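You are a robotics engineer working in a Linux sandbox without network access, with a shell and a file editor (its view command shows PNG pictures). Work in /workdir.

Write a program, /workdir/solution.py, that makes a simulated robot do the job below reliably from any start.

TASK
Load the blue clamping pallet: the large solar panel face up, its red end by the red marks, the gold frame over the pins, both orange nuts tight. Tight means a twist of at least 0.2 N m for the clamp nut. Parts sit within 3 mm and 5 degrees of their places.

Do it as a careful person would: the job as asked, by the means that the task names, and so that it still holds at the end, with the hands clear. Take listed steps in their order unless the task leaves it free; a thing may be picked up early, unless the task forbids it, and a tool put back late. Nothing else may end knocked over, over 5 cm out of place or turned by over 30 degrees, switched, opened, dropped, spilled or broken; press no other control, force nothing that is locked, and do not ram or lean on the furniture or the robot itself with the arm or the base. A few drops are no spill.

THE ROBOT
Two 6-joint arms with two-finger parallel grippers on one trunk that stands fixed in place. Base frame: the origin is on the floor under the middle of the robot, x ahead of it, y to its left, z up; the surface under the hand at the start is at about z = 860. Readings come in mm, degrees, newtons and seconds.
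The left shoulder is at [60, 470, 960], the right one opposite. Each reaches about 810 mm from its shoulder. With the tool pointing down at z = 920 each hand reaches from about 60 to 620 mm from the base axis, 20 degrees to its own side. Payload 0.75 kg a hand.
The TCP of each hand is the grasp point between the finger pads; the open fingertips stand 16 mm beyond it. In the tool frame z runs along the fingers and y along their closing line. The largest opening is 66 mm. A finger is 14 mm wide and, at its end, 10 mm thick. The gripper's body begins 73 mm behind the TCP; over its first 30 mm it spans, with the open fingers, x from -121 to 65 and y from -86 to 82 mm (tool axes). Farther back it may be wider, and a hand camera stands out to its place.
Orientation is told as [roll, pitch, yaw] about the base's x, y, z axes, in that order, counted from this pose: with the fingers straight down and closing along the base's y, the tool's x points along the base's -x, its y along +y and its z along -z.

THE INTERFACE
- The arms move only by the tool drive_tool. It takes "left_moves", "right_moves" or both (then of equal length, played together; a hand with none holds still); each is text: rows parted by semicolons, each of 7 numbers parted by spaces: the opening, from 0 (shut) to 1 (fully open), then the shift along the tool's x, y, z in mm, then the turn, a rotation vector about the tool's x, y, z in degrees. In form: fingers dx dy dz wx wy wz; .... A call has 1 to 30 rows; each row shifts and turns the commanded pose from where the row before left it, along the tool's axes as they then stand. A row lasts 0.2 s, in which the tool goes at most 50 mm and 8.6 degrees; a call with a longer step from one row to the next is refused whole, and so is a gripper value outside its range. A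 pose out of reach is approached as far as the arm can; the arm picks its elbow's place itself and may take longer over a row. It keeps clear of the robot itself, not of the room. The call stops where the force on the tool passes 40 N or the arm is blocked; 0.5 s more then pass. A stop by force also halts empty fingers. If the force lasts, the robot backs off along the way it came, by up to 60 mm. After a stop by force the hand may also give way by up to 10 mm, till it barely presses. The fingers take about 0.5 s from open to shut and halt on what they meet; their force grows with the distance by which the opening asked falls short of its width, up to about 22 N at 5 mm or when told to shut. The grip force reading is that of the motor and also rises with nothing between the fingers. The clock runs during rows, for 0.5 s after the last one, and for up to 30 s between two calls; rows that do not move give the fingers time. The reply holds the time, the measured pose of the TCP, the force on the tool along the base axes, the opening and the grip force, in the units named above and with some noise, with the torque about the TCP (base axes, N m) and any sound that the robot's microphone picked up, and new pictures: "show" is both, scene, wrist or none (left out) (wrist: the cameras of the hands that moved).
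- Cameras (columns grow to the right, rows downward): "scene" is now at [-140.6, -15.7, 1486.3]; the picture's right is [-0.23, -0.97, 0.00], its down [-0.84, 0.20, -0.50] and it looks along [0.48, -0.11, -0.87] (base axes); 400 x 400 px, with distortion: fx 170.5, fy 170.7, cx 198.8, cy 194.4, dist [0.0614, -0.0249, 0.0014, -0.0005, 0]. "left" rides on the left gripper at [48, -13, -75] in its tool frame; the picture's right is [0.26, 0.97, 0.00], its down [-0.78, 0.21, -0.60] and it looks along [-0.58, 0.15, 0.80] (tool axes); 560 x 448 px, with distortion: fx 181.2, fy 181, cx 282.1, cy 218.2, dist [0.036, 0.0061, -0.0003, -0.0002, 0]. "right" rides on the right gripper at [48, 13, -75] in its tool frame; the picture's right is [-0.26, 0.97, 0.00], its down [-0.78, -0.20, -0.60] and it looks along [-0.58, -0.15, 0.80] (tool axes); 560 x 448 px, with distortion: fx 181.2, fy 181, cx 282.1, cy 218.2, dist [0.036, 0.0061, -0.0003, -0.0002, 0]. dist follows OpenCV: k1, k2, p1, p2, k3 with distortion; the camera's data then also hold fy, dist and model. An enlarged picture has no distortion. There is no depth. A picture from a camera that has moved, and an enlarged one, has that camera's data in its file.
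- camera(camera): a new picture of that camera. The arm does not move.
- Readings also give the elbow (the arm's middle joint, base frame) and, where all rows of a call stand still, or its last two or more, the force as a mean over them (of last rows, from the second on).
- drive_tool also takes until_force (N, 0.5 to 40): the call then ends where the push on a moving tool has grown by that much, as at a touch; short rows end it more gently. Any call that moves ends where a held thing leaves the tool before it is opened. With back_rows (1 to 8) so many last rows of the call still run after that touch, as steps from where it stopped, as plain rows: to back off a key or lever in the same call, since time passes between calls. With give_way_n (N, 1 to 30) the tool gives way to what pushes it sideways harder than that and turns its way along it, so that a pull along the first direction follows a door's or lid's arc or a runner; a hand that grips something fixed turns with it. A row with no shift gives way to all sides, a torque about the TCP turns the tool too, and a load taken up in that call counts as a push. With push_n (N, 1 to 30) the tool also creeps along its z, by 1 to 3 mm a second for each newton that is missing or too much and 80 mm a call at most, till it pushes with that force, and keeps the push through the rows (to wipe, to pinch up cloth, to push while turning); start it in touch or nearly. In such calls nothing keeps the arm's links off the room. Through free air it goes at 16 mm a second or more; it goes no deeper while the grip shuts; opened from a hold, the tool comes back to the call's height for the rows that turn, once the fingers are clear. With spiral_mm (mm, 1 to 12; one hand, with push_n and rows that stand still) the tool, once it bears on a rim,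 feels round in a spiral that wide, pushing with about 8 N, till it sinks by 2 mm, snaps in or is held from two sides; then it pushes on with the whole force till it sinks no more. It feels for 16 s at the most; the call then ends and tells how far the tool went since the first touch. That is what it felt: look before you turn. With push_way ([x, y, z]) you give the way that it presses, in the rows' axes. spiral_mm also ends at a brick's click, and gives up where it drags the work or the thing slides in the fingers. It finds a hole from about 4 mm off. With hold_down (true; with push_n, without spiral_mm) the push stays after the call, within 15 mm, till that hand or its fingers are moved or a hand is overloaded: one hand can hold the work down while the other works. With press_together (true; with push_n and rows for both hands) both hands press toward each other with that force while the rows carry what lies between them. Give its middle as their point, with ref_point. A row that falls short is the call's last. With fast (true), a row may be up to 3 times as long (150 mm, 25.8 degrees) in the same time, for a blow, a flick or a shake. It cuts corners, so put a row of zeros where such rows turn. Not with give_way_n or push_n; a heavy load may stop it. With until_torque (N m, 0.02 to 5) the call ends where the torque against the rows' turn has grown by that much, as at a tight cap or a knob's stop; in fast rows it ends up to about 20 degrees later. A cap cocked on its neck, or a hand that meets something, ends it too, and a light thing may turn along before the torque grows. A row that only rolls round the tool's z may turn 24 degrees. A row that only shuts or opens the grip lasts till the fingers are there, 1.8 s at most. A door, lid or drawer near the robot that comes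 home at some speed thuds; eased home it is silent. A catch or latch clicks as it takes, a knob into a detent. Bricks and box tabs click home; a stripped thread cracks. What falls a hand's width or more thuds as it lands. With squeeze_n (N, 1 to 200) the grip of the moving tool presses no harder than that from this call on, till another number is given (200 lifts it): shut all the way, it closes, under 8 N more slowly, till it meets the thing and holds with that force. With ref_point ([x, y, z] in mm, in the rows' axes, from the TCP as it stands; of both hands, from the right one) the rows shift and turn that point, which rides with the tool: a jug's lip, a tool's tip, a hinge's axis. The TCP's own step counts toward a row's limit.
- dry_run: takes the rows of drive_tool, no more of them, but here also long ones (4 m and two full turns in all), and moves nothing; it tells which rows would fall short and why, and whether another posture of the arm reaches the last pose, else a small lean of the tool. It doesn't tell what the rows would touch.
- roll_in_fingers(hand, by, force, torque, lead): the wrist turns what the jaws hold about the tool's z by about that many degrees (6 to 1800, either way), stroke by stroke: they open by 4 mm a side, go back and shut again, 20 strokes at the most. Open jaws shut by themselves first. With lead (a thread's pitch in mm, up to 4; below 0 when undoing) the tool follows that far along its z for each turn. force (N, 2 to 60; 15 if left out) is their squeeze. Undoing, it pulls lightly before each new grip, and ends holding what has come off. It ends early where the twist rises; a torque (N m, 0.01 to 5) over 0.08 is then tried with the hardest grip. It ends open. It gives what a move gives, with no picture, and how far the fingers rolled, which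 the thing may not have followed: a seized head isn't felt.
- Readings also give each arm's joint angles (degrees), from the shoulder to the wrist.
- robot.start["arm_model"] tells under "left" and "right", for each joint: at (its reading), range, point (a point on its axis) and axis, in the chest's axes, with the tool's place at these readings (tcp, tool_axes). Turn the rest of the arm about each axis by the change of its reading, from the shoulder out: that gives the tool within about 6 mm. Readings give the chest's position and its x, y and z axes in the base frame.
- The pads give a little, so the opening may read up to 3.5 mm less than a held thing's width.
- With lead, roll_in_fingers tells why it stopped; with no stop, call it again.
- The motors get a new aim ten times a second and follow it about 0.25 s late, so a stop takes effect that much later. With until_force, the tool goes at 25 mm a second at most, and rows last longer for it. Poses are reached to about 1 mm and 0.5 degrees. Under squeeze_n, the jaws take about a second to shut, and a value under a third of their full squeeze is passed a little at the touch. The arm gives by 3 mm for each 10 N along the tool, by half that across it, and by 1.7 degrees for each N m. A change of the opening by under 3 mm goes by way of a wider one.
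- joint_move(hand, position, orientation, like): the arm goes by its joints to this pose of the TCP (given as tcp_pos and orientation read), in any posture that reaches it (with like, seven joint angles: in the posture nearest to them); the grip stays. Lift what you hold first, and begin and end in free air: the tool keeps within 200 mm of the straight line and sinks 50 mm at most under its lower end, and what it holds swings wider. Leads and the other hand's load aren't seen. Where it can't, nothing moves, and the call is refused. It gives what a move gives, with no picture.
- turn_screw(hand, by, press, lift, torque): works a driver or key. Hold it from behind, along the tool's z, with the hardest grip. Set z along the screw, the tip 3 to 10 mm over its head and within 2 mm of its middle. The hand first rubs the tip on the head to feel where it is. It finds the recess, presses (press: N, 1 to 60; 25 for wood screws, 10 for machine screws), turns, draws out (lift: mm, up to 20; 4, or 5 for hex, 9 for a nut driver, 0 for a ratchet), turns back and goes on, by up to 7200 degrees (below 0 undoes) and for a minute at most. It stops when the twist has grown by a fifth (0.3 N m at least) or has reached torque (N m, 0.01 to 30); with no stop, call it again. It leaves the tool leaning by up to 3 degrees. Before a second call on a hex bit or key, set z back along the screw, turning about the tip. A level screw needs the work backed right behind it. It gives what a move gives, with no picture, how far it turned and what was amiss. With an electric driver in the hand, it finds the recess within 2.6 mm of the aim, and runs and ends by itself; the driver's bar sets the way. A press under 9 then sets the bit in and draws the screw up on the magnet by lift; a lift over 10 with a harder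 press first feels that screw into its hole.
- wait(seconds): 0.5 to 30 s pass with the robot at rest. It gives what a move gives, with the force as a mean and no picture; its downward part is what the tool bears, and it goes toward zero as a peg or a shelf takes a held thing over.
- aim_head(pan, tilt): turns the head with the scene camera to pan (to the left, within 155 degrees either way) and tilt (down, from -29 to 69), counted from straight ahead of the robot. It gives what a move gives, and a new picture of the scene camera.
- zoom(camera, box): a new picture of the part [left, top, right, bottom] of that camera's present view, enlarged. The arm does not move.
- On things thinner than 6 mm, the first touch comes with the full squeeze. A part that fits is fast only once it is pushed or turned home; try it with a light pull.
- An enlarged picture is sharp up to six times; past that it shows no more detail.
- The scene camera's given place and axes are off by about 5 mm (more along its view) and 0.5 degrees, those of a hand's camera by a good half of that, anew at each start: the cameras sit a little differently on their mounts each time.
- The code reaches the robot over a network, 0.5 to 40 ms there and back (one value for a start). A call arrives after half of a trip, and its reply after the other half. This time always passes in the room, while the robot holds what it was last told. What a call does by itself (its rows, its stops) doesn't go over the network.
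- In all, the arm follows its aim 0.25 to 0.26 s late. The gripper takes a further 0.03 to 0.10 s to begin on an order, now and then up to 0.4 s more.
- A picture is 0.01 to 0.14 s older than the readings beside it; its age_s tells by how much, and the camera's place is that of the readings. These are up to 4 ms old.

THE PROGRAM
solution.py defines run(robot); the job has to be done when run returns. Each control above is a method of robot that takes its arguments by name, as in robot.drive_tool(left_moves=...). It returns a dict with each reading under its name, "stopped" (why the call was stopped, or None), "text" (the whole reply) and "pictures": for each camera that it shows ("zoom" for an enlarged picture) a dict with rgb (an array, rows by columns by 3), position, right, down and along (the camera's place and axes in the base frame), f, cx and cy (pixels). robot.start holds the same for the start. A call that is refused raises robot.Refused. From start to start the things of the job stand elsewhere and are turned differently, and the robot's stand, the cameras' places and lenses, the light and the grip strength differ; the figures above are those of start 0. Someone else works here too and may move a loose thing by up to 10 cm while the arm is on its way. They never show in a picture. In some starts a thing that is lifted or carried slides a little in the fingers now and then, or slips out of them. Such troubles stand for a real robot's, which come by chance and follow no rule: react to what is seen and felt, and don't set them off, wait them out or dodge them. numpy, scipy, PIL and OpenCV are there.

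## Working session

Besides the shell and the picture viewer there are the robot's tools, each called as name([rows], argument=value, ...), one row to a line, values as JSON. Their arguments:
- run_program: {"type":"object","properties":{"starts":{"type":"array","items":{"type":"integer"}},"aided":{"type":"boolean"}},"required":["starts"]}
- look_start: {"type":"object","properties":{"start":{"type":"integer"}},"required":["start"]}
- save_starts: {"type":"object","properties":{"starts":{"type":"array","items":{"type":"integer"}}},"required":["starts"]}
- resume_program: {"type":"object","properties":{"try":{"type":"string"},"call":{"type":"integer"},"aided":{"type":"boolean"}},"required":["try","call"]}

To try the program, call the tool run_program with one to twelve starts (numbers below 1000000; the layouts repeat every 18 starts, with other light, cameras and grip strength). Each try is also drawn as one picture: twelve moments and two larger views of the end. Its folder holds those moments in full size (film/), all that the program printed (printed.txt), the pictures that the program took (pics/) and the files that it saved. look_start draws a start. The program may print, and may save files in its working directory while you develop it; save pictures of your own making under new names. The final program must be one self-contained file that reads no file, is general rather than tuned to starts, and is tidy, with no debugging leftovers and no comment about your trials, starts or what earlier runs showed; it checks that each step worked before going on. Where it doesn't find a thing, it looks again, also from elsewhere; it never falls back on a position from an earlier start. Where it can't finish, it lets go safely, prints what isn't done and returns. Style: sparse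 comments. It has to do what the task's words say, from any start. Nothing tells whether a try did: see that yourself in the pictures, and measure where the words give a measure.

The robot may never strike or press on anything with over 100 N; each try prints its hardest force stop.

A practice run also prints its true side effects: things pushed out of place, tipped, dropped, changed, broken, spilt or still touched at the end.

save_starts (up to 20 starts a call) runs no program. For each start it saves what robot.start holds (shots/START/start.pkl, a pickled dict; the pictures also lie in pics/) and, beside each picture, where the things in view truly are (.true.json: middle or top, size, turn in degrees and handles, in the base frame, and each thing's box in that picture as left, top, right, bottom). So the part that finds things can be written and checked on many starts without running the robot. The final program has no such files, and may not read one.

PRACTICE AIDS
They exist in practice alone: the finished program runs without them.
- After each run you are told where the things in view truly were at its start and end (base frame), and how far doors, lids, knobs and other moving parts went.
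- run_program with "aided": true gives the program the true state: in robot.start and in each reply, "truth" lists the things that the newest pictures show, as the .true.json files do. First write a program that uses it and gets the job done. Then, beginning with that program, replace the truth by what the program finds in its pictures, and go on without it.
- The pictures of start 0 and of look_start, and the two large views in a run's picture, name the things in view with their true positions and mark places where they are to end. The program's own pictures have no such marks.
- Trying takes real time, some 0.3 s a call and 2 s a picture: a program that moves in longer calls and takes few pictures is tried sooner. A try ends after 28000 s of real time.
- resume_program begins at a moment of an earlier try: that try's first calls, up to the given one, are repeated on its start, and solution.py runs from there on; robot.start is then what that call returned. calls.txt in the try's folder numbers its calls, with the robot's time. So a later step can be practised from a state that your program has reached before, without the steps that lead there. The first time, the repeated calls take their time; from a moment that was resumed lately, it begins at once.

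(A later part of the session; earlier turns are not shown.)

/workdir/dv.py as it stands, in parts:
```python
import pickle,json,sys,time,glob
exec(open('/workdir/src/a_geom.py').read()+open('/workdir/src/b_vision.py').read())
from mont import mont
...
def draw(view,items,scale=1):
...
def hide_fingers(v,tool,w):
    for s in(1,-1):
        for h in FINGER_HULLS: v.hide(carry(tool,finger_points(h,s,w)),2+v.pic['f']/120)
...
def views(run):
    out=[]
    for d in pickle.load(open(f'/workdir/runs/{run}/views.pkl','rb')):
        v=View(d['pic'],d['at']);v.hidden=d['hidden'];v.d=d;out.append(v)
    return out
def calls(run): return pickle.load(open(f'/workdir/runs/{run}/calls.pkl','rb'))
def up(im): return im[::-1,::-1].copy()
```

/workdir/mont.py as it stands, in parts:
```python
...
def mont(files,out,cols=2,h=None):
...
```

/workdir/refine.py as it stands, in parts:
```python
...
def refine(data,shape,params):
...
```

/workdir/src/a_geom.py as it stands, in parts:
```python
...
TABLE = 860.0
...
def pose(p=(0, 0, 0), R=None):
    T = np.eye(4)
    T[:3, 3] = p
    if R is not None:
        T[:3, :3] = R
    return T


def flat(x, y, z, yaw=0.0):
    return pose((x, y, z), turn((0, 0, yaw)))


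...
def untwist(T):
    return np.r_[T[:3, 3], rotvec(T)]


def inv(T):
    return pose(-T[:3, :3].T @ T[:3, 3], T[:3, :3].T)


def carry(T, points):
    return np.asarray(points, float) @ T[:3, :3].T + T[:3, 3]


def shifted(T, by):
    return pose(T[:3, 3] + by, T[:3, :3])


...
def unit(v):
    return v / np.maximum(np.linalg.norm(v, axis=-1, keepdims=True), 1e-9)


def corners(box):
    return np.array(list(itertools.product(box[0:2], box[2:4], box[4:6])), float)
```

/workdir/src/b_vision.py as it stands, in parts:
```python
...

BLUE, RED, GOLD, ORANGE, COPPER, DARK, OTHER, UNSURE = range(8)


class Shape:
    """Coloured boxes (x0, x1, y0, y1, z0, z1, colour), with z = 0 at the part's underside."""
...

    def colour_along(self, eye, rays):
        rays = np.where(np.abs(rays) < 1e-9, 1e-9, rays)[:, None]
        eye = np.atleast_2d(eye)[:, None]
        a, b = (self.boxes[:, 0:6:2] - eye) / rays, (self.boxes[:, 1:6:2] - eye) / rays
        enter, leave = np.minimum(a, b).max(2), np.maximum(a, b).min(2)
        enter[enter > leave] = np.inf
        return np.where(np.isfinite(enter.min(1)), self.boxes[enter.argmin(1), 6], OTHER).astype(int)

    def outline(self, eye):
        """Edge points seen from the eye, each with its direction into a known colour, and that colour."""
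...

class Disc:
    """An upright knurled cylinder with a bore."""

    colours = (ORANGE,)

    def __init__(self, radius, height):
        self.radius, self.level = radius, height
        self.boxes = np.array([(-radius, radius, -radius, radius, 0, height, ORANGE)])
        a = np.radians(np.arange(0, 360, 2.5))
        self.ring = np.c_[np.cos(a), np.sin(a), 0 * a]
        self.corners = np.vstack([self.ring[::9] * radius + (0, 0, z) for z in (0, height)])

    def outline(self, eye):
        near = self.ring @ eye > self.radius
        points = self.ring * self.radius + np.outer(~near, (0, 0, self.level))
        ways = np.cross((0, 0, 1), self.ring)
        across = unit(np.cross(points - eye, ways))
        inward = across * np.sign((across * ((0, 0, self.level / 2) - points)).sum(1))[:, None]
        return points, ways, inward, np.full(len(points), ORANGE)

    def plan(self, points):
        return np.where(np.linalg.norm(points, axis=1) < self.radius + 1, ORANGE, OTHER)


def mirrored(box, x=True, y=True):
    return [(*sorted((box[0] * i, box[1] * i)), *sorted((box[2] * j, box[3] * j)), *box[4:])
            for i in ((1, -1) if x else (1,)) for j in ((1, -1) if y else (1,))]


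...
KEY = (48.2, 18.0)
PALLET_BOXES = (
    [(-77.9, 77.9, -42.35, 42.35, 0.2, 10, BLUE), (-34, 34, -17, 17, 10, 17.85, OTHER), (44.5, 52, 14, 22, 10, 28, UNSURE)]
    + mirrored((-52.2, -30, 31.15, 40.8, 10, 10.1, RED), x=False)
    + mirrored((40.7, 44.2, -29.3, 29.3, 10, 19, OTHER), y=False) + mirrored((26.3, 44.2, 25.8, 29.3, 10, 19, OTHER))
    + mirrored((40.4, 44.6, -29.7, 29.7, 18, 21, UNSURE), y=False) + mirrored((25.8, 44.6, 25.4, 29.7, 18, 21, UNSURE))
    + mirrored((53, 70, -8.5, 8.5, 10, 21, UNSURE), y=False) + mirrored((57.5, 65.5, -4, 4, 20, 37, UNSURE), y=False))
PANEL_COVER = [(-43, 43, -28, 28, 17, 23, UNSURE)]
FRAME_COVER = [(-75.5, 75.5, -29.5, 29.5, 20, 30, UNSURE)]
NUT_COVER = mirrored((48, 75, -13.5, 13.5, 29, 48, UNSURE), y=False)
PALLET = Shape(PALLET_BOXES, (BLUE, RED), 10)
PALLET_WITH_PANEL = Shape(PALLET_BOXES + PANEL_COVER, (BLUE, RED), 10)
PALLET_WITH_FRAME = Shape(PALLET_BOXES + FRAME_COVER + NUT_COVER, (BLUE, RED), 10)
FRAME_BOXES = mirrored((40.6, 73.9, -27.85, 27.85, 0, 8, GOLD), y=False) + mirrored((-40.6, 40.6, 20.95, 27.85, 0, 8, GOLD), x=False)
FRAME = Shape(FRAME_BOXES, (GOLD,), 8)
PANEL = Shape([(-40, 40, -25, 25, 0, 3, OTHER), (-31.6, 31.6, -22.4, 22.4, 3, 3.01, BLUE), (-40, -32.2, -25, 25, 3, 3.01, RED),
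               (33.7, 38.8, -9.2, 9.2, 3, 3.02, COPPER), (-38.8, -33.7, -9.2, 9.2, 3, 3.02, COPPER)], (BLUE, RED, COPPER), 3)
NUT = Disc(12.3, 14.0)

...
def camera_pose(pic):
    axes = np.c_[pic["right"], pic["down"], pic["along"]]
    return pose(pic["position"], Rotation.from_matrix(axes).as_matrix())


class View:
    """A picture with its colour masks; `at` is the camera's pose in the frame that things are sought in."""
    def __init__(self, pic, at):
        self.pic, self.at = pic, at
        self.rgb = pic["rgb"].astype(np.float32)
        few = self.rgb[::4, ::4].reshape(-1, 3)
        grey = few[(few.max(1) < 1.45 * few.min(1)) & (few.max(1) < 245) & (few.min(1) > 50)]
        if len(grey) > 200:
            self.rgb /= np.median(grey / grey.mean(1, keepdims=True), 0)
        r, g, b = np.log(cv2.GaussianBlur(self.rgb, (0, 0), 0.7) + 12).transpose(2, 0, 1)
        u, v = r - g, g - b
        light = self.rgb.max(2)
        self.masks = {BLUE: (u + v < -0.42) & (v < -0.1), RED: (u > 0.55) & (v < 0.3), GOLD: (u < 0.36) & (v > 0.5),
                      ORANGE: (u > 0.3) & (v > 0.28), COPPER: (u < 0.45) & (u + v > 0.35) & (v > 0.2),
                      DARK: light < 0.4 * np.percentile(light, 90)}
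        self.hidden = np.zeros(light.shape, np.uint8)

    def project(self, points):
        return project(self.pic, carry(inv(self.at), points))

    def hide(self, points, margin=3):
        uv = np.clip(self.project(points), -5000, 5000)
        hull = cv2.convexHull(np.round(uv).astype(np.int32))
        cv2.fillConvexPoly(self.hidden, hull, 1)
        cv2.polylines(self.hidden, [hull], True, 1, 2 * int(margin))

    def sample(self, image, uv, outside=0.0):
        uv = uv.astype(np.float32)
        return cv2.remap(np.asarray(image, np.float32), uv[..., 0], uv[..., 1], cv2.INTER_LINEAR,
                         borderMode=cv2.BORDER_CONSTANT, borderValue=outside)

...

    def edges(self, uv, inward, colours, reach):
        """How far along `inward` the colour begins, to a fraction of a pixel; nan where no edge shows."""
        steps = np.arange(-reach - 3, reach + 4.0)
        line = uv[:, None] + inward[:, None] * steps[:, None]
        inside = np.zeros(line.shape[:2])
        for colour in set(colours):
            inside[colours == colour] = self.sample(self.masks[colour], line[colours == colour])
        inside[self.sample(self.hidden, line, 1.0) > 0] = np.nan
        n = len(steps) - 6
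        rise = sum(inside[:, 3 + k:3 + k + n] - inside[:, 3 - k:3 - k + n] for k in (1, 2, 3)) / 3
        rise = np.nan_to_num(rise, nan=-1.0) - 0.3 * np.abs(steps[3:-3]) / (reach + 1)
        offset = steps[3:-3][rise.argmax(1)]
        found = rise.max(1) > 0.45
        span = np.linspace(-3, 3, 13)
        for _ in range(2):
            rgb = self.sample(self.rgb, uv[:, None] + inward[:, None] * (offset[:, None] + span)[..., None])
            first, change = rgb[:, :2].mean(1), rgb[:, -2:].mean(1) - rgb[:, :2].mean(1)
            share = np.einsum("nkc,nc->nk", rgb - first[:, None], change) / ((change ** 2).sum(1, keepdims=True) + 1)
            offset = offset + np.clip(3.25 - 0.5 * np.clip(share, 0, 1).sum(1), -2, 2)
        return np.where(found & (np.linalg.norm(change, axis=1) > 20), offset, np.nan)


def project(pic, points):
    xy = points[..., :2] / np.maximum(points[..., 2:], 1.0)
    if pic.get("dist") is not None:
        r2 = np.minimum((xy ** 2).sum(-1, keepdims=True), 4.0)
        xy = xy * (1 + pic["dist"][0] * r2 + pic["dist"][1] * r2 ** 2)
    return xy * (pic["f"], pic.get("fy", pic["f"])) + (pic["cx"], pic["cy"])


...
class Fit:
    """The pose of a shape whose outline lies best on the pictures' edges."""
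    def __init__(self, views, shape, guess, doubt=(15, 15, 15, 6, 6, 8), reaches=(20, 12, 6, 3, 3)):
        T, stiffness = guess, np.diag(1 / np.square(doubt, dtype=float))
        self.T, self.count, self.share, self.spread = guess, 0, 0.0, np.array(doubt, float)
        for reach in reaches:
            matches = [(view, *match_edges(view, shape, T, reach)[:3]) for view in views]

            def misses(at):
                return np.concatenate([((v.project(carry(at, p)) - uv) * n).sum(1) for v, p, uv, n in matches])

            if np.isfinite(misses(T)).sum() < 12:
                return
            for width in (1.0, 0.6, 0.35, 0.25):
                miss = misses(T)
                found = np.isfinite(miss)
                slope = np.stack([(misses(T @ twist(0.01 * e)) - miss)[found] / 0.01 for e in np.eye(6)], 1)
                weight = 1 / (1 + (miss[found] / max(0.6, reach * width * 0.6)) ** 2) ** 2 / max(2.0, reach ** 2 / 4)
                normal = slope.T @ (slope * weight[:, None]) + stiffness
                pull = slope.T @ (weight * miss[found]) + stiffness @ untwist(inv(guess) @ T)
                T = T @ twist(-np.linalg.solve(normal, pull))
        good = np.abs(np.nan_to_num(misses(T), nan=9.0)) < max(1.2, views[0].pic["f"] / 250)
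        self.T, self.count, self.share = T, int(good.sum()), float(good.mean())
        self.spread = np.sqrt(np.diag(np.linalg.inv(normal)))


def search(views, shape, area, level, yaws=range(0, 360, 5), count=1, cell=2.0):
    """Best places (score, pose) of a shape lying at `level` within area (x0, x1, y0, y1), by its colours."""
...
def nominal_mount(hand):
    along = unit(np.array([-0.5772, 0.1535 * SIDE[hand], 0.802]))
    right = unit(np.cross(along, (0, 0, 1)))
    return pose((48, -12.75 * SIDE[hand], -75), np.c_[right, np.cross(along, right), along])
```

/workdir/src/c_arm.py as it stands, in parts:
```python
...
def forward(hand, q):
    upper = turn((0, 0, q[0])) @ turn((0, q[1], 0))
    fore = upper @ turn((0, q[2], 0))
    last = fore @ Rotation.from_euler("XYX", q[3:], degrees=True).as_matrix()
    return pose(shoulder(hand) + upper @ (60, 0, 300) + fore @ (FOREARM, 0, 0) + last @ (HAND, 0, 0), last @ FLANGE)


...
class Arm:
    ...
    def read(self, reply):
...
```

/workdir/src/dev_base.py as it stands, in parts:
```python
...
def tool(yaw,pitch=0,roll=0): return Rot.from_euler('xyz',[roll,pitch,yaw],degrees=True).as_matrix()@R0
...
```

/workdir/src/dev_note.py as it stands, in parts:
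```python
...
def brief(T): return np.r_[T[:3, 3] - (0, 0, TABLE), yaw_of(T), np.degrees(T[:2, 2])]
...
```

View /workdir/tmp/m.png

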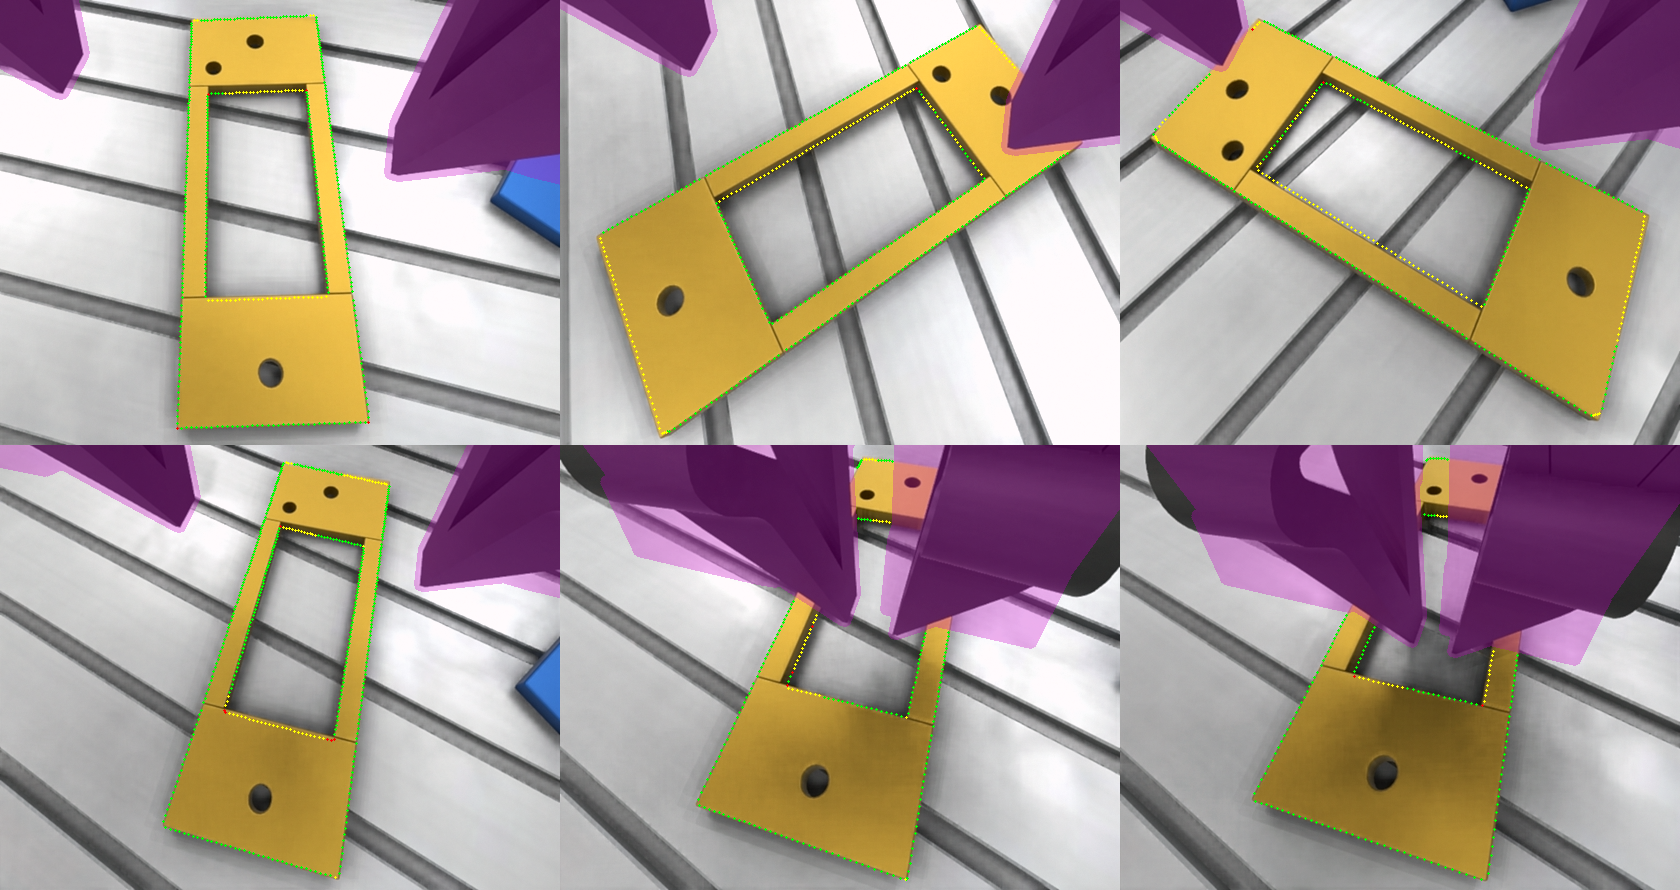

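```bash
cd /workdir && cat > t2.py <<'E'
exec(open('refine.py').read().split("if __name__")[0])
V=views('012_start15');D=[]
for i in range(1,10):
    v=V[i];sc,T=search([v],FRAME,(350,420,70,140),TABLE,range(-10,40,2))[0];D.append((v,Fit([v],FRAME,T).T))
refine(D,FRAME,[(0,40.6,1),(1,20.95,1),(2,0,0),(1,27.85,1)])
v,T=D[4];ims=[]
for v,T in (D[4],D[8]):
  for c in ((-40.6,21,8),(40.6,-21,8),(40.6,21,8),(-74,-28,8)):
    u=v.project(carry(T,c)).round().astype(int);im=draw(v,[],8)
    for p in v.project(carry(T,FRAME.outline(carry(inv(T),v.at[:3,3]))[0])): cv2.circle(im,tuple(int(x) for x in (p+.5)*8-.5),2,(0,0,255),-1)
    im=cv2.copyMakeBorder(im,200,200,200,200,0);ims.append(up(im[u[1]*8:u[1]*8+400,u[0]*8:u[0]*8+400]))
mont(ims,'tmp/m.png',4)
E
python3 t2.py
```

```text
(0, 40.6, 1) -> 40.73 486; (1, 20.95, 1) -> 21.71 952; (2, 0, 0) -> 0.62 1555; (1, 27.85, 1) -> 27.28 1781; bias px -1.6122894619076202 med 0.2179053934536892
```

View /workdir/tmp/m.png

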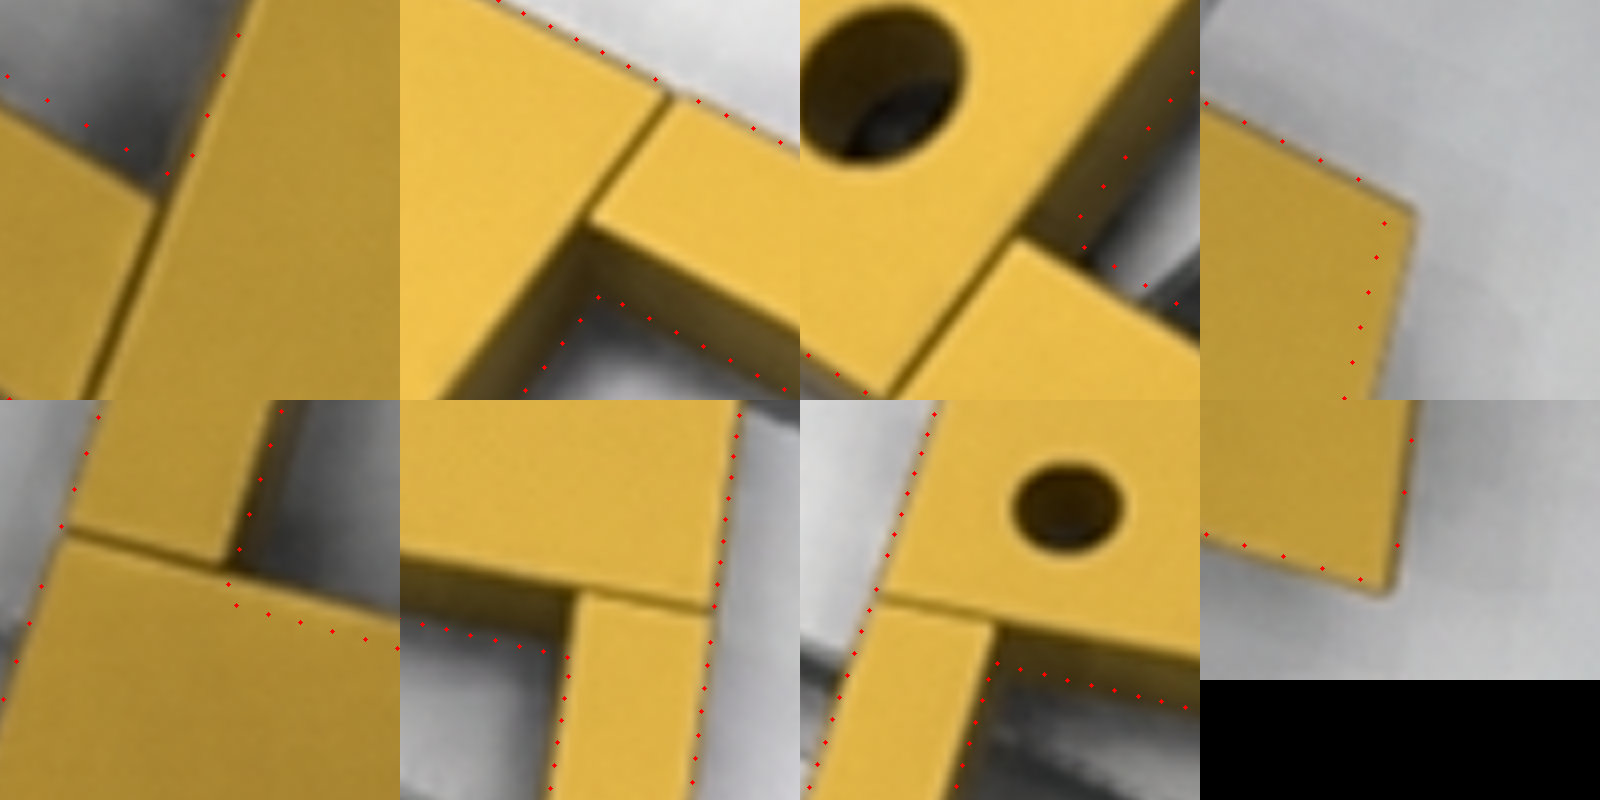

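```bash
cd /workdir && python3 - <<'E'
s=open('src/b_vision.py').read()
s=s.replace('''BLUE, RED, GOLD, ORANGE, COPPER, DARK, OTHER, UNSURE = range(8)
''','''BLUE, RED, GOLD, ORANGE, COPPER, DARK, OTHER, UNSURE = range(8)
# For each colour, a mix of red, green and blue that rises where that colour begins.
TONES = np.array([(-1, 0, 1), (1, -1, 0), (0.5, 0.5, -1), (1, -1, 0), (0, 1, -1), (-0.3, -0.4, -0.3)])
''')
a=s.index('    def colour_along');b=s.index('class Disc')
s=s[:a]+'''    def face_along(self, eye, rays):
        """The colour that each ray meets first; plus a half on a side wall."""
        rays = np.where(np.abs(rays) < 1e-9, 1e-9, rays)[:, None]
        eye = np.atleast_2d(eye)[:, None]
        a, b = (self.boxes[:, 0:6:2] - eye) / rays, (self.boxes[:, 1:6:2] - eye) / rays
        slabs = np.minimum(a, b)
        enter = np.where(slabs.max(2) > np.maximum(a, b).min(2), np.inf, slabs.max(2))
        first = enter.argmin(1)
        wall = slabs[np.arange(len(first)), first].argmax(1) < 2
        return np.where(np.isfinite(enter.min(1)), self.boxes[first, 6] + 0.5 * wall, OTHER)

    def outline(self, eye):
        """Edge points seen from the eye, each with its direction into a known colour, and that colour."""
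        rays = self.points - eye
        across = unit(np.cross(unit(rays), self.ways))
        seen = [self.face_along(eye, rays + across * s) for s in (-1.0, -0.004, 0.004, 1.0)]
        keep = (seen[0] == seen[1]) & (seen[2] == seen[3]) & (seen[1] != seen[2])
        keep &= (np.maximum(seen[1], seen[2]) < UNSURE) & (np.minimum(seen[1], seen[2]) < OTHER)
        inward = np.where((seen[1] < seen[2])[:, None], -across, across)
        return self.points[keep], self.ways[keep], inward[keep], np.minimum(seen[1], seen[2])[keep].astype(int)

    def plan(self, points):
        eyes = np.c_[points, np.full(len(points), 100.0)]
        return self.face_along(eyes, np.tile([0, 0, -1.0], (len(points), 1))).astype(int)


'''+s[b:]
a=s.index('    def edges(');b=s.index('def project(pic')
s=s[:a]+'''    def edges(self, uv, inward, colours, reach):
        """How far along `inward` the colour begins, to a fraction of a pixel; nan where no edge shows."""
        steps = np.arange(-reach - 3, reach + 3.1, 0.5)
        line = uv[:, None] + inward[:, None] * steps[:, None]
        tone = np.einsum("nkc,nc->nk", self.sample(self.rgb, line), TONES[colours])
        tone[self.sample(self.hidden, line, 1.0) > 0] = np.nan
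        rise = np.nan_to_num(tone[:, 9:-3] - tone[:, 3:-9] + 0 * (tone[:, 12:] + tone[:, :-12]))
        least = np.zeros(len(uv))
        for colour in set(colours):
            own = colours == colour
            rise[own] *= self.sample(self.masks[colour], line[own, 10:-2]) > 0.5
            least[own] = max(15.0, 0.4 * np.percentile(rise[own].max(1), 70))
        peak = (rise * (1 - 0.4 * np.abs(steps[6:-6]) / reach)).argmax(1)
        rows = np.arange(len(uv))[:, None]
        near = peak[:, None] + np.arange(1, 11)
        slope = np.nan_to_num(tone[rows, near + 1] - tone[rows, near])
        slope = np.maximum(slope - 0.25 * slope.max(1, keepdims=True), 0)
        offset = (slope * (steps[near] + 0.25)).sum(1) / (slope.sum(1) + 1e-9)
        return np.where(rise[rows[:, 0], peak] > least, offset, np.nan)


'''+s[b:]
s=s.replace('''        good = np.abs(np.nan_to_num(misses(T), nan=9.0))''','''        good = np.abs(np.nan_to_num(misses(T), nan=99.0))''')
s=s.replace("FRAME_BOXES = mirrored((40.6, 73.9, -27.85, 27.85, 0, 8, GOLD), y=False) + mirrored((-40.6, 40.6, 20.95, 27.85, 0, 8, GOLD), x=False)","FRAME_BOXES = mirrored((40.2, 73.9, -27.85, 27.85, 0, 8, GOLD), y=False) + mirrored((-40.2, 40.2, 21.2, 27.85, 0, 8, GOLD), x=False)")
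open('src/b_vision.py','w').write(s)
E
cat > t2.py <<'E'
exec(open('refine.py').read().split("if __name__")[0])
V=views('012_start15');D=[];ims=[]
for i in range(1,12):
    v=V[i];sc,T=search([v],FRAME,(350,420,70,140),TABLE,range(-10,40,2))[0];f=Fit([v],FRAME,T);D.append((v,f.T))
    print(i,round(f.share,2),f.count,brief(f.T),f.spread)
    if i in (2,5,9): ims.append(up(draw(v,[(FRAME,f.T)])))
refine(D[:9],FRAME,[(0,40.2,1),(1,21.2,1),(2,0,0),(1,27.85,1)])
mont(ims,'tmp/m.png',3)
E
python3 t2.py; python3 refine.py
```

```text
1 0.81 374 [388.34 102.24  -0.35  16.21  -1.37   0.52] [0.06 0.05 0.24 0.57 0.21 0.05]
2 0.56 313 [378.32 112.46  -0.05  15.97  -0.39   1.61] [0.12 0.08 0.24 0.38 0.3  0.09]
3 0.59 349 [379.08 111.21  -0.07  16.31   0.17   1.37] [0.08 0.06 0.17 0.3  0.29 0.08]
4 0.75 347 [380.97 111.27   0.31  16.04   0.04  -1.61] [0.06 0.05 0.18 0.58 0.21 0.05]
5 0.54 308 [382.03 107.4   -0.75  16.58  -0.38  -3.79] [0.1  0.08 0.17 0.28 0.28 0.12]
6 0.57 313 [384.29 100.48   0.82  15.77   0.89  -1.86] [0.1  0.09 0.2  0.31 0.36 0.13]
7 0.77 399 [384.24 100.92   0.5   16.15  -0.54   0.52] [0.05 0.04 0.18 0.54 0.2  0.05]
8 0.57 323 [384.84  99.81   0.18  16.5   -0.26  -2.38] [0.1  0.06 0.16 0.29 0.29 0.1 ]
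9 0.75 347 [384.71  97.67   0.49  16.23  -0.21  -0.98] [0.06 0.07 0.2  0.82 0.25 0.06]
10 0.7 169 [385.63  95.07   2.75  16.36  -1.38   4.04] [0.05 0.12 0.3  0.71 0.18 0.11]
11 0.72 142 [386.57  92.85   2.3   16.45  -1.44   4.04] [0.05 0.14 0.27 0.66 0.19 0.14]
(0, 40.2, 1) -> 39.67 392; (1, 21.2, 1) -> 20.16 1094; (2, 0, 0) -> 7.88 897; (1, 27.85, 1) -> 27.82 2192; bias px -0.052460106996198665 med 0.08215024897959086
(0, 34, 1) -> 34.08 182; (1, 17, 1) -> 17.02 542; (2, 18, 0) -> 18.0 0; (2, 0, 0) -> 0.0 0; (0, -52.5, 0) -> -52.5 0; (0, -30.3, 0) -> -30.3 0; (1, 31.3, 1) -> 31.3 0; (1, 40.9, 1) -> 40.9 0; (0, 41, 1) -> 41.0 0; (0, 44, 1) -> 44.0 0; (1, 29, 1) -> 29.0 0; (1, 26, 1) -> 26.0 0; (0, 26, 1) -> 26.0 0; (1, 42.5, 1) -> 42.5 0; bias px 0.0026403611908583915 med 0.1969760155249344
(0, 39.75, 1) -> 39.75 0; (1, 20.5, 1) -> 20.5 0; (2, 0, 0) -> 1.11 490; (1, 28, 1) -> 28.0 0; bias px -0.23533477245526502 med 0.2557289419741443
```

View /workdir/tmp/m.png

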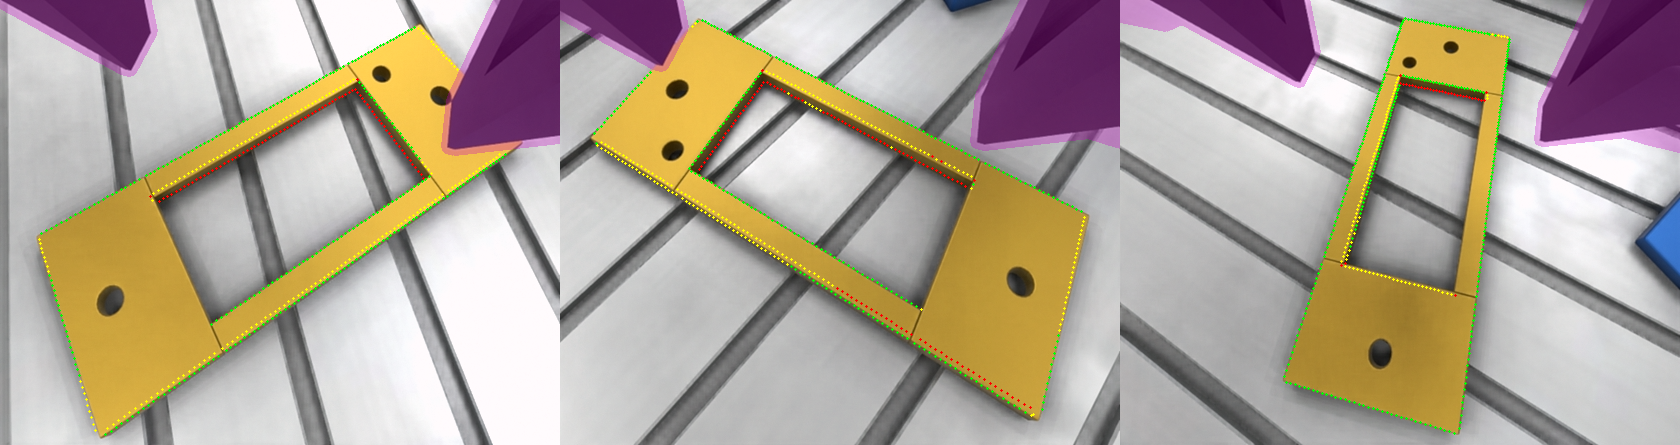

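```bash
cd /workdir && python3 - <<'E'
s=open('src/b_vision.py').read()
s=s.replace("(np.minimum(seen[1], seen[2]) < OTHER)","np.isin(np.minimum(seen[1], seen[2]), self.colours)")
s=s.replace("mirrored((40.2, 73.9, -27.85, 27.85, 0, 8, GOLD), y=False) + mirrored((-40.2, 40.2, 21.2, 27.85, 0, 8, GOLD), x=False)","mirrored((39.67, 73.85, -27.83, 27.83, 0, 8, GOLD), y=False) + mirrored((-39.67, 39.67, 20.16, 27.83, 0, 8, GOLD), x=False)")
s=s.replace("Edge points seen from the eye, each","Edge points of the top faces seen from the eye, each")
open('src/b_vision.py','w').write(s)
E
cat > t2.py <<'E'
exec(open('refine.py').read().split("if __name__")[0])
V=views('012_start15');D=[];ims=[]
for i in range(1,12):
    v=V[i];sc,T=search([v],FRAME,(350,420,70,140),TABLE,range(-10,40,2))[0];f=Fit([v],FRAME,T);D.append((v,f.T))
    print(i,round(f.share,2),f.count,brief(f.T),f.spread[3:5])
refine(D[:9],FRAME,[(0,39.67,1),(1,20.16,1),(1,27.83,1)])
M={'right':pose((49,9.6,-73.5),nominal_mount('right')[:3,:3]),'left':pose((45,-16.4,-78),nominal_mount('left')[:3,:3])}
L=pickle.load(open('runs/005_start0/log.pkl','rb'));D=[]
for i in (1,5,9,13,17,21):
    l=L[i];tool=camera_pose(l['pic'])@inv(nominal_mount(l['h']));v=View(l['pic'],tool@M[l['h']]);hide_fingers(v,tool,l['w'])
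    sc,T=search([v],PALLET,(328,388,-105,-45),TABLE)[0];f=Fit([v],PALLET,T);D.append((v,f.T));print(i,round(f.share,2),f.count,brief(f.T),f.spread[3:5])
    if i in(1,9,17): ims.append(up(draw(v,[(PALLET,f.T)])))
refine(D,PALLET,[(0,34,1),(1,17,1),(2,17.85,0),(0,-52.2,0),(0,-30,0),(1,31.15,1),(1,40.8,1),(0,40.7,1),(0,44.2,1),(1,29.3,1),(1,25.8,1),(0,26.3,1),(1,42.35,1)])
V=views('011_start15');D=[]
for v in V[2:6]:
    sc,T=search([v],PANEL,(300,380,-320,-240),TABLE+5)[0];f=Fit([v],PANEL,T,(15,15,15,12,12,8));D.append((v,f.T));print(round(sc,2),round(f.share,2),f.count,brief(f.T),f.spread[3:5])
    ims.append(up(draw(v,[(PANEL,f.T)])))
refine(D,PANEL,[(0,31.6,1),(1,22.4,1),(0,-32.2,0),(1,25,1),(0,33.7,1),(0,38.8,1),(1,9.2,1)])
mont(ims[:3]+ims[4:],'tmp/m.png',3)
E
python3 t2.py
```

```text
1 1.0 375 [388.28 102.29  -0.17  16.22  -1.21   0.1 ] [0.56 0.17]
2 1.0 281 [378.61 112.02   0.67  15.97   0.48  -1.55] [0.36 0.3 ]
3 1.0 283 [379.   110.45   0.94  16.29   0.72  -1.2 ] [0.27 0.26]
4 1.0 375 [380.94 111.3    0.41  16.04   0.15  -1.86] [0.59 0.17]
5 0.99 379 [381.91 108.28   0.65  16.09   0.07  -1.43] [0.22 0.22]
6 1.0 365 [383.86 101.32   2.21  16.09  -0.36   0.03] [0.27 0.21]
7 1.0 326 [384.25 100.96   0.71  16.15  -0.52   0.12] [0.6  0.16]
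8 0.98 279 [384.71 100.7    1.56  16.29  -0.35  -0.11] [0.27 0.28]
9 1.0 374 [384.81  97.53   0.98  16.24  -0.52   0.59] [0.55 0.18]
10 1.0 209 [385.48  95.2    1.86  16.28  -0.87   1.56] [0.66 0.14]
11 1.0 170 [386.44  92.92   1.57  16.41  -0.92   1.99] [0.58 0.15]
(0, 39.67, 1) -> 39.69 361; (1, 20.16, 1) -> 20.17 732; (1, 27.83, 1) -> 27.77 1410; bias px -0.12841965530650593 med 0.07292929937717743
1 0.89 377 [357.74 -65.73  -2.49   5.26  -0.42  -1.6 ] [0.24 0.21]
5 0.89 439 [358.   -71.34  -2.67   5.02  -0.82  -1.41] [0.22 0.11]
9 0.93 516 [355.68 -68.12  -2.8    5.27  -0.76  -1.62] [0.21 0.16]
13 0.78 308 [359.56 -68.03   0.19   5.13  -0.82  -0.53] [0.19 0.18]
17 0.88 391 [359.3  -67.87  -1.97   5.12  -1.16  -0.54] [0.25 0.16]
21 0.91 409 [355.11 -70.18  -3.     5.14  -0.14  -2.45] [0.25 0.16]
(0, 34, 1) -> 33.93 179; (1, 17, 1) -> 16.91 534; (2, 17.85, 0) -> 18.25 515; (0, -52.2, 0) -> -52.42 19; (0, -30, 0) -> -29.88 16; (1, 31.15, 1) -> 30.89 36; (1, 40.8, 1) -> 40.72 56; (0, 40.7, 1) -> 40.92 79; (0, 44.2, 1) -> 44.22 42; (1, 29.3, 1) -> 28.91 134; (1, 25.8, 1) -> 25.86 93; (0, 26.3, 1) -> 26.19 54; (1, 42.35, 1) -> 42.21 913; bias px 0.05278955979393507 med 0.10949841736631574
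0.83 0.99 311 [ 348.51 -267.82    3.51   64.78   -9.19    3.77] [1.11 0.46]
0.79 0.97 305 [ 348.91 -267.26    3.89   64.64   -9.15    3.73] [1.02 0.39]
0.46 0.67 188 [ 349.68 -266.91    8.2    64.58   -9.08    3.48] [0.66 0.2 ]
0.6 0.92 220 [ 338.42 -264.03    4.94   64.71   -9.06    3.53] [1.47 0.52]
(0, 31.6, 1) -> 31.16 94; (1, 22.4, 1) -> 22.11 446; (0, -32.2, 0) -> -32.32 16; (1, 25, 1) -> 24.86 95; (0, 33.7, 1) -> 33.75 84; (0, 38.8, 1) -> 38.61 131; (1, 9.2, 1) -> 9.11 78; bias px -0.054651435802363306 med 0.0456558849726696
```

View /workdir/tmp/m.png

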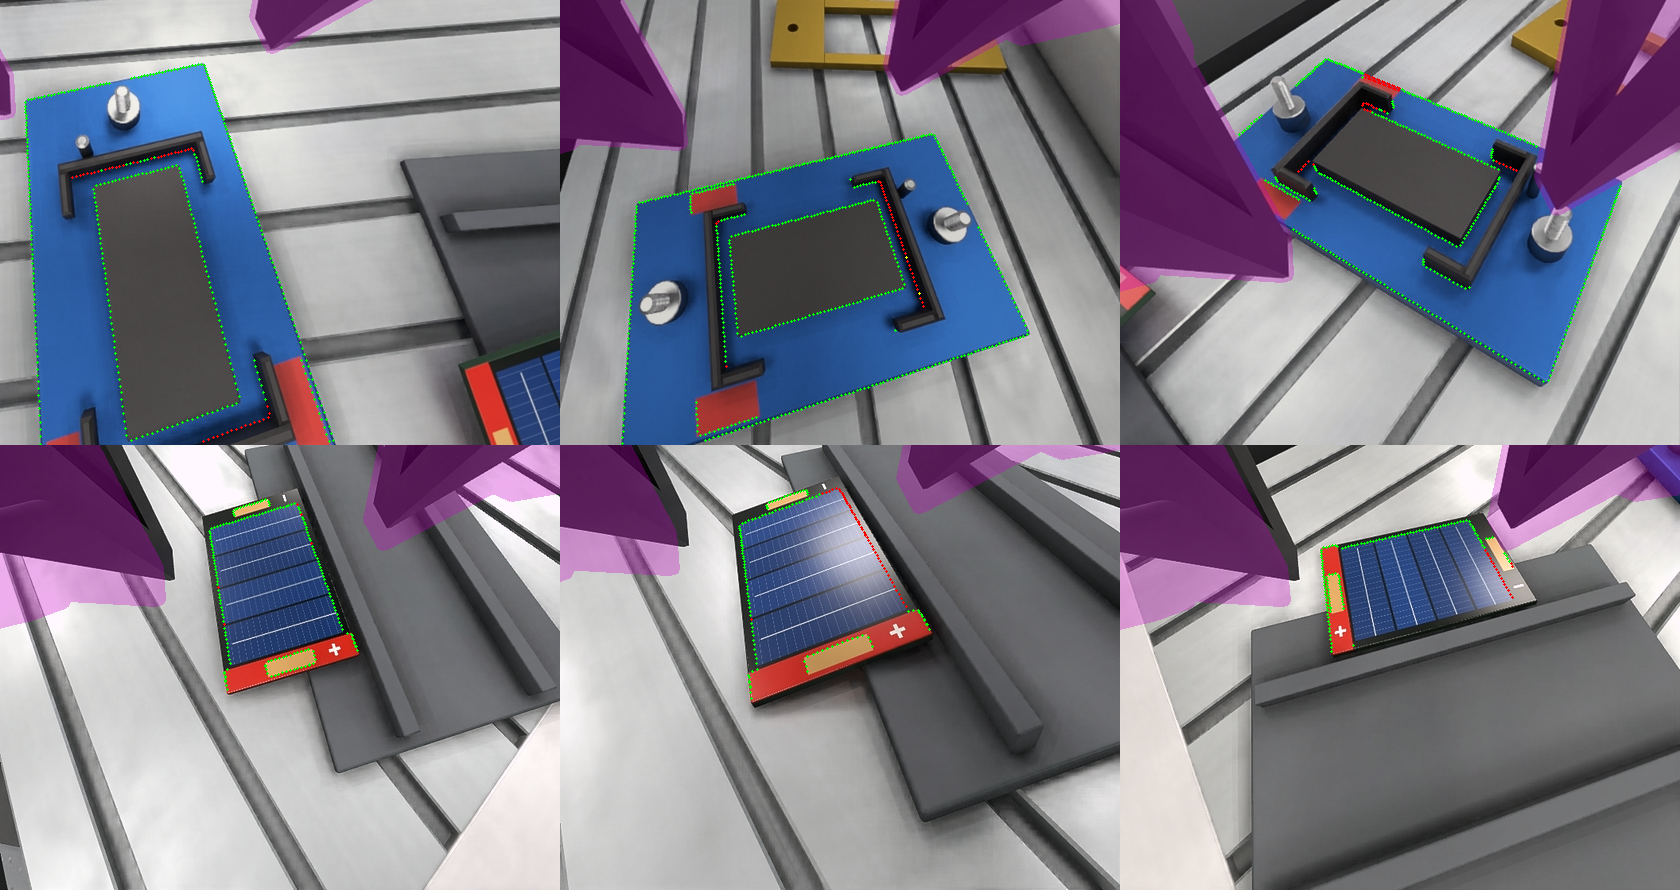

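```bash
cd /workdir && python3 - <<'E'
s=open('src/b_vision.py').read()
a=s.index('PALLET_BOXES = (');b=s.index('PANEL_COVER')
s=s[:a]+'''PALLET_BOXES = (
    [(-77.85, 77.85, -42.3, 42.3, 0, 10, BLUE), (-33.95, 33.95, -16.95, 16.95, 10, 18, OTHER), (44.5, 52, 14, 22, 10, 28, UNSURE)]
    + mirrored((-52.4, -29.9, 30.95, 40.8, 10, 10.1, RED), x=False)
    + mirrored((40.9, 44.1, -29, 29, 10, 19, OTHER), y=False) + mirrored((26.1, 44.1, 25.9, 29, 10, 19, OTHER))
    + mirrored((40.4, 44.6, -29.5, 29.5, 18, 21, UNSURE), y=False) + mirrored((25.6, 44.6, 25.4, 29.5, 18, 21, UNSURE))
    + mirrored((53, 70, -8.5, 8.5, 10, 21, UNSURE), y=False) + mirrored((57.5, 65.5, -4, 4, 20, 37, UNSURE), y=False))
'''+s[b:]
a=s.index('PANEL = Shape');b=s.index('NUT = Disc')
s=s[:a]+'''PANEL = Shape([(-39.9, 39.9, -24.9, 24.9, 0, 3, OTHER), (-31.2, 31.2, -22.15, 22.15, 3, 3.01, BLUE), (-39.9, -32.3, -24.9, 24.9, 3, 3.01, RED)]
              + mirrored((33.75, 38.65, -9.1, 9.1, 3, 3.02, COPPER), y=False), (BLUE, RED, COPPER), 3)
'''+s[b:]
s=s.replace("-27.83, 27.83","-27.8, 27.8").replace("20.16, 27.83","20.17, 27.8")
open('src/b_vision.py','w').write(s)
E
cat > t2.py <<'E'
exec(open('refine.py').read().split("if __name__")[0])
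V=views('012_start15');log=calls('012_start15');Q=[];last=log[0][2]
for n,k,r in log[1:]:
    if n=='drive_tool': last=r
    else: Q.append(np.array(last['left_joint angles'])[[0,1,3,4,5,6]]*(-1,1,1,-1,1,-1)-(0,0,90,0,0,0))
Q=Q[1:];O=[];T=flat(388,102,860,16)
for i,(v,q) in enumerate(zip(V,Q)):
    if i==0: continue
    sc,T=search([v],FRAME,(350,420,70,140),TABLE,range(-10,40,2))[0];f=Fit([v],FRAME,T);f=Fit([v],FRAME,f.T)
    O.append((q,inv(v.d['tool'])@f.T,f))
    tool=inv(O[-1][1])
    if i>9: print(i,round(f.share,2),'tip in frame',carry(tool,(0,0,16)),'lean',np.degrees(tool[:2,2]),v.d['w'])
def res(x,n=9):
    r=[untwist(inv(flat(x[9],x[10],860,x[11]))@forward('left',q+x[:6])@pose(x[6:9])@S)/np.maximum(f.spread,.2) for q,S,f in O[:n]]
    return np.r_[np.concatenate(r),x[:6]/[.3,1,1,3,3,3],x[6:9]/5]
s=least_squares(res,np.r_[np.zeros(9),386,104,14]);print(s.x,np.sqrt(np.diag(np.linalg.inv(s.jac.T@s.jac))));x=s.x
for q,S,f in O: print(untwist(inv(flat(x[9],x[10],860,x[11]))@forward('left',q+x[:6])@pose(x[6:9])@S), 'tip z by joints',round(carry(forward('left',q+x[:6]),(0,0,16))[2]-860,1))
E
python3 t2.py
```

```text
Traceback (most recent call last):
  File "/workdir/t2.py", line 9, in <module>
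    sc,T=search([v],FRAME,(350,420,70,140),TABLE,range(-10,40,2))[0];f=Fit([v],FRAME,T);f=Fit([v],FRAME,f.T)
                    ^^^^^
NameError: name 'FRAME' is not defined
```

```bash
cd /workdir && git init -q . 2>/dev/null; printf 'runs\nshots\ntmp\npics\nstart0\n__pycache__\n' > .gitignore; python3 - <<'E'
s=open('src/b_vision.py').read()
s=s.replace("PALLET_WITH_PANEL = Shape([(-39.9",'''PALLET_WITH_PANEL = Shape(PALLET_BOXES + PANEL_COVER, (BLUE, RED), 10)
PALLET_WITH_FRAME = Shape(PALLET_BOXES + FRAME_COVER + NUT_COVER, (BLUE, RED), 10)
FRAME_BOXES = mirrored((39.67, 73.85, -27.8, 27.8, 0, 8, GOLD), y=False) + mirrored((-39.67, 39.67, 20.17, 27.8, 0, 8, GOLD), x=False)
FRAME = Shape(FRAME_BOXES, (GOLD,), 8)
PANEL = Shape([(-39.9''')
open('src/b_vision.py','w').write(s)
E
python3 t2.py; git add -A >/dev/null 2>&1; git -c user.name=a -c user.email=a@b commit -qm wip; true
```

```text
10 1.0 tip in frame [-12.97  -4.07  21.88] lean [-0.06  1.06] 14.3
11 1.0 tip in frame [-14.73  -1.2    0.88] lean [-0.05  1.93] 13.2
12 1.0 tip in frame [-11.39   1.14  18.09] lean [14.52  2.54] 14.0
13 0.95 tip in frame [-14.16  -2.28   2.44] lean [15.89 -0.58] 14.9
14 0.88 tip in frame [-10.66  -0.9   25.34] lean [28.68  2.18] 14.1
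15 0.72 tip in frame [-13.2   -0.78   4.22] lean [28.95  2.38] 12.7
16 0.67 tip in frame [-6.7  -0.76 27.31] lean [40.79  1.63] 13.9
17 0.56 tip in frame [-4.91 -3.93 12.5 ] lean [41.71  0.6 ] 13.2
18 1.0 tip in frame [13.19 -4.06 27.3 ] lean [-14.83  -0.29] 14.2
19 1.0 tip in frame [15.67 -1.46  2.84] lean [-15.2   -0.34] 13.1
20 1.0 tip in frame [-1.92 13.46  9.12] lean [0.13 0.25] 50.1
21 1.0 tip in frame [-1.23 14.09  8.85] lean [ 0.12 -0.17] 50.1
22 0.95 tip in frame [-0.72  0.77  8.75] lean [ 0.47 -0.33] 49.9
[ -0.     0.4   -0.21  -0.7    0.72   3.98   0.13  -0.18  -2.7  383.02 100.61  12.27] [0.3  0.39 0.55 0.08 0.36 0.58 0.07 0.07 2.11 2.25 2.14 0.66]
[-0.37  0.17 -0.   -0.01 -0.06  0.02] tip z by joints 103.7
[-0.11 -0.25  0.5  -0.3  -0.12 -0.09] tip z by joints 78.5
[ 0.23  0.32 -0.03 -0.14  0.19  0.14] tip z by joints 73.9
[ 0.05  0.31 -0.6   0.2  -0.05  0.  ] tip z by joints 72.3
[ 0.03  0.22 -0.25  0.17 -0.06  0.  ] tip z by joints 72.3
[ 0.05 -0.46  0.58 -0.15 -0.03 -0.1 ] tip z by joints 72.7
[-0.15  0.39 -0.74 -0.12 -0.06 -0.07] tip z by joints 71.8
[ 0.48 -0.17  0.57  0.16 -0.06  0.09] tip z by joints 69.2
[-0.22 -0.54 -0.05  0.07 -0.01  0.01] tip z by joints 72.0
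[-0.12 -0.93  0.65 -0.34 -0.12 -0.05] tip z by joints 19.8
[-0.47 -1.12  0.32 -0.37 -0.   -0.03] tip z by joints -1.5
[-1.44 -1.36  1.12 -0.03  0.03 -0.13] tip z by joints 16.6
[-1.72 -1.62  0.59 -0.08 -0.02 -0.18] tip z by joints 0.5
[-2.36 -1.52  0.27  0.53  0.1  -0.06] tip z by joints 23.4
[-2.08 -1.92  0.65  0.55  0.17 -0.03] tip z by joints 2.6
[-9.86 -0.76  0.15  0.73  0.29 -0.29] tip z by joints 25.7
[-9.31 -5.49  0.01  0.87  0.38 -0.34] tip z by joints 10.7
[ 3.01 -1.52 -1.07 -0.04  0.02 -1.43] tip z by joints 23.6
[ 2.63 -1.57 -1.57  0.4  -0.16 -1.6 ] tip z by joints -1.3
[  1.5  -15.62  -0.54   0.29   0.    -1.56] tip z by joints 5.9
[  2.71 -17.54  -0.16   0.27  -0.05  -1.42] tip z by joints 6.1
[ 3.01 -5.47 -0.11  0.11 -0.11 -2.23] tip z by joints 5.9bash: git: command not found
```

```bash
cd /workdir
python3 - <<'E'
s=open('src/b_vision.py').read()
s=s.replace("BLUE, RED, GOLD, ORANGE, COPPER, DARK, OTHER, UNSURE = range(8)","BLUE, RED, GOLD, ORANGE, COPPER, DARK, GREY, OTHER, UNSURE = range(9)")
s=s.replace("(0, 1, -1), (-0.3, -0.4, -0.3)])","(0, 1, -1), (-0.3, -0.4, -0.3), (-0.3, -0.4, -0.3)])")
s=s.replace('''        light = self.rgb.max(2)
''','''        light = self.rgb.max(2) / np.percentile(few.max(1), 90)
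''').replace("DARK: light < 0.4 * np.percentile(light, 90)}","DARK: light < 0.4,\n                      GREY: (light > 0.22) & (light < 0.6) & (np.abs(u) < 0.15) & (np.abs(v) < 0.15)}")
s=s.replace("NUT = Disc(",'''RIBS = mirrored((-71, 71, 21, 27, 4, 14, UNSURE), x=False)
BOARD = Shape([(-74.8, 74.8, -49.8, 49.8, 0, 4, GREY)], (GREY,), 4)
NUT = Disc(''')
open('src/b_vision.py','w').write(s)
E
cat > t2.py <<'E'
exec(open('refine.py').read().split("if __name__")[0])
V=views('011_start15');ims=[]
for v in V[3:6]:
    v.at=v.d['tool']@shifted(nominal_mount('right'),(5.36,4.22,-.26))
    sc,T=search([v],PANEL,(300,380,-320,-240),TABLE+5)[0];P=Fit([v],PANEL,T,(15,15,15,12,12,8)).T
    v.hide(carry(P,PANEL.corners))
    sc,T=search([v],BOARD,(350,430,-340,-250),TABLE)[0];f=Fit([v],BOARD,T,(15,15,2,1,1,8));print(round(sc,2),round(f.share,2),f.count,brief(f.T),'panel in board',brief(shifted(inv(f.T)@P,(0,0,860))))
    im=draw(v,[(BOARD,f.T)])
    for b in RIBS:
        u=v.project(carry(f.T,corners(b)))
        for i,j in ((1,3),(3,7),(7,5),(5,1),(0,1),(2,3),(4,5),(6,7)): cv2.line(im,tuple(u[i].round().astype(int)),tuple(u[j].round().astype(int)),(0,255,255),1)
    ims.append(up(im))
mont(ims,'tmp/m.png',3)
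E
python3 t2.py
```

```text
0.56 0.85 82 [ 395.72 -290.56    0.99   65.17    0.06   -0.35] panel in board [-4.27 56.54  4.13 -0.56  0.14  9.9 ]
0.47 0.45 35 [ 401.19 -284.64    0.24 -115.39    0.05    0.01] panel in board [  11.56  -58.38    6.48 -179.96    0.62   -9.34]
0.7 0.78 96 [ 393.82 -288.99    2.81 -114.69   -0.16   -0.49] panel in board [  4.56 -54.99   3.33 179.43  -0.35 -10.27]
```

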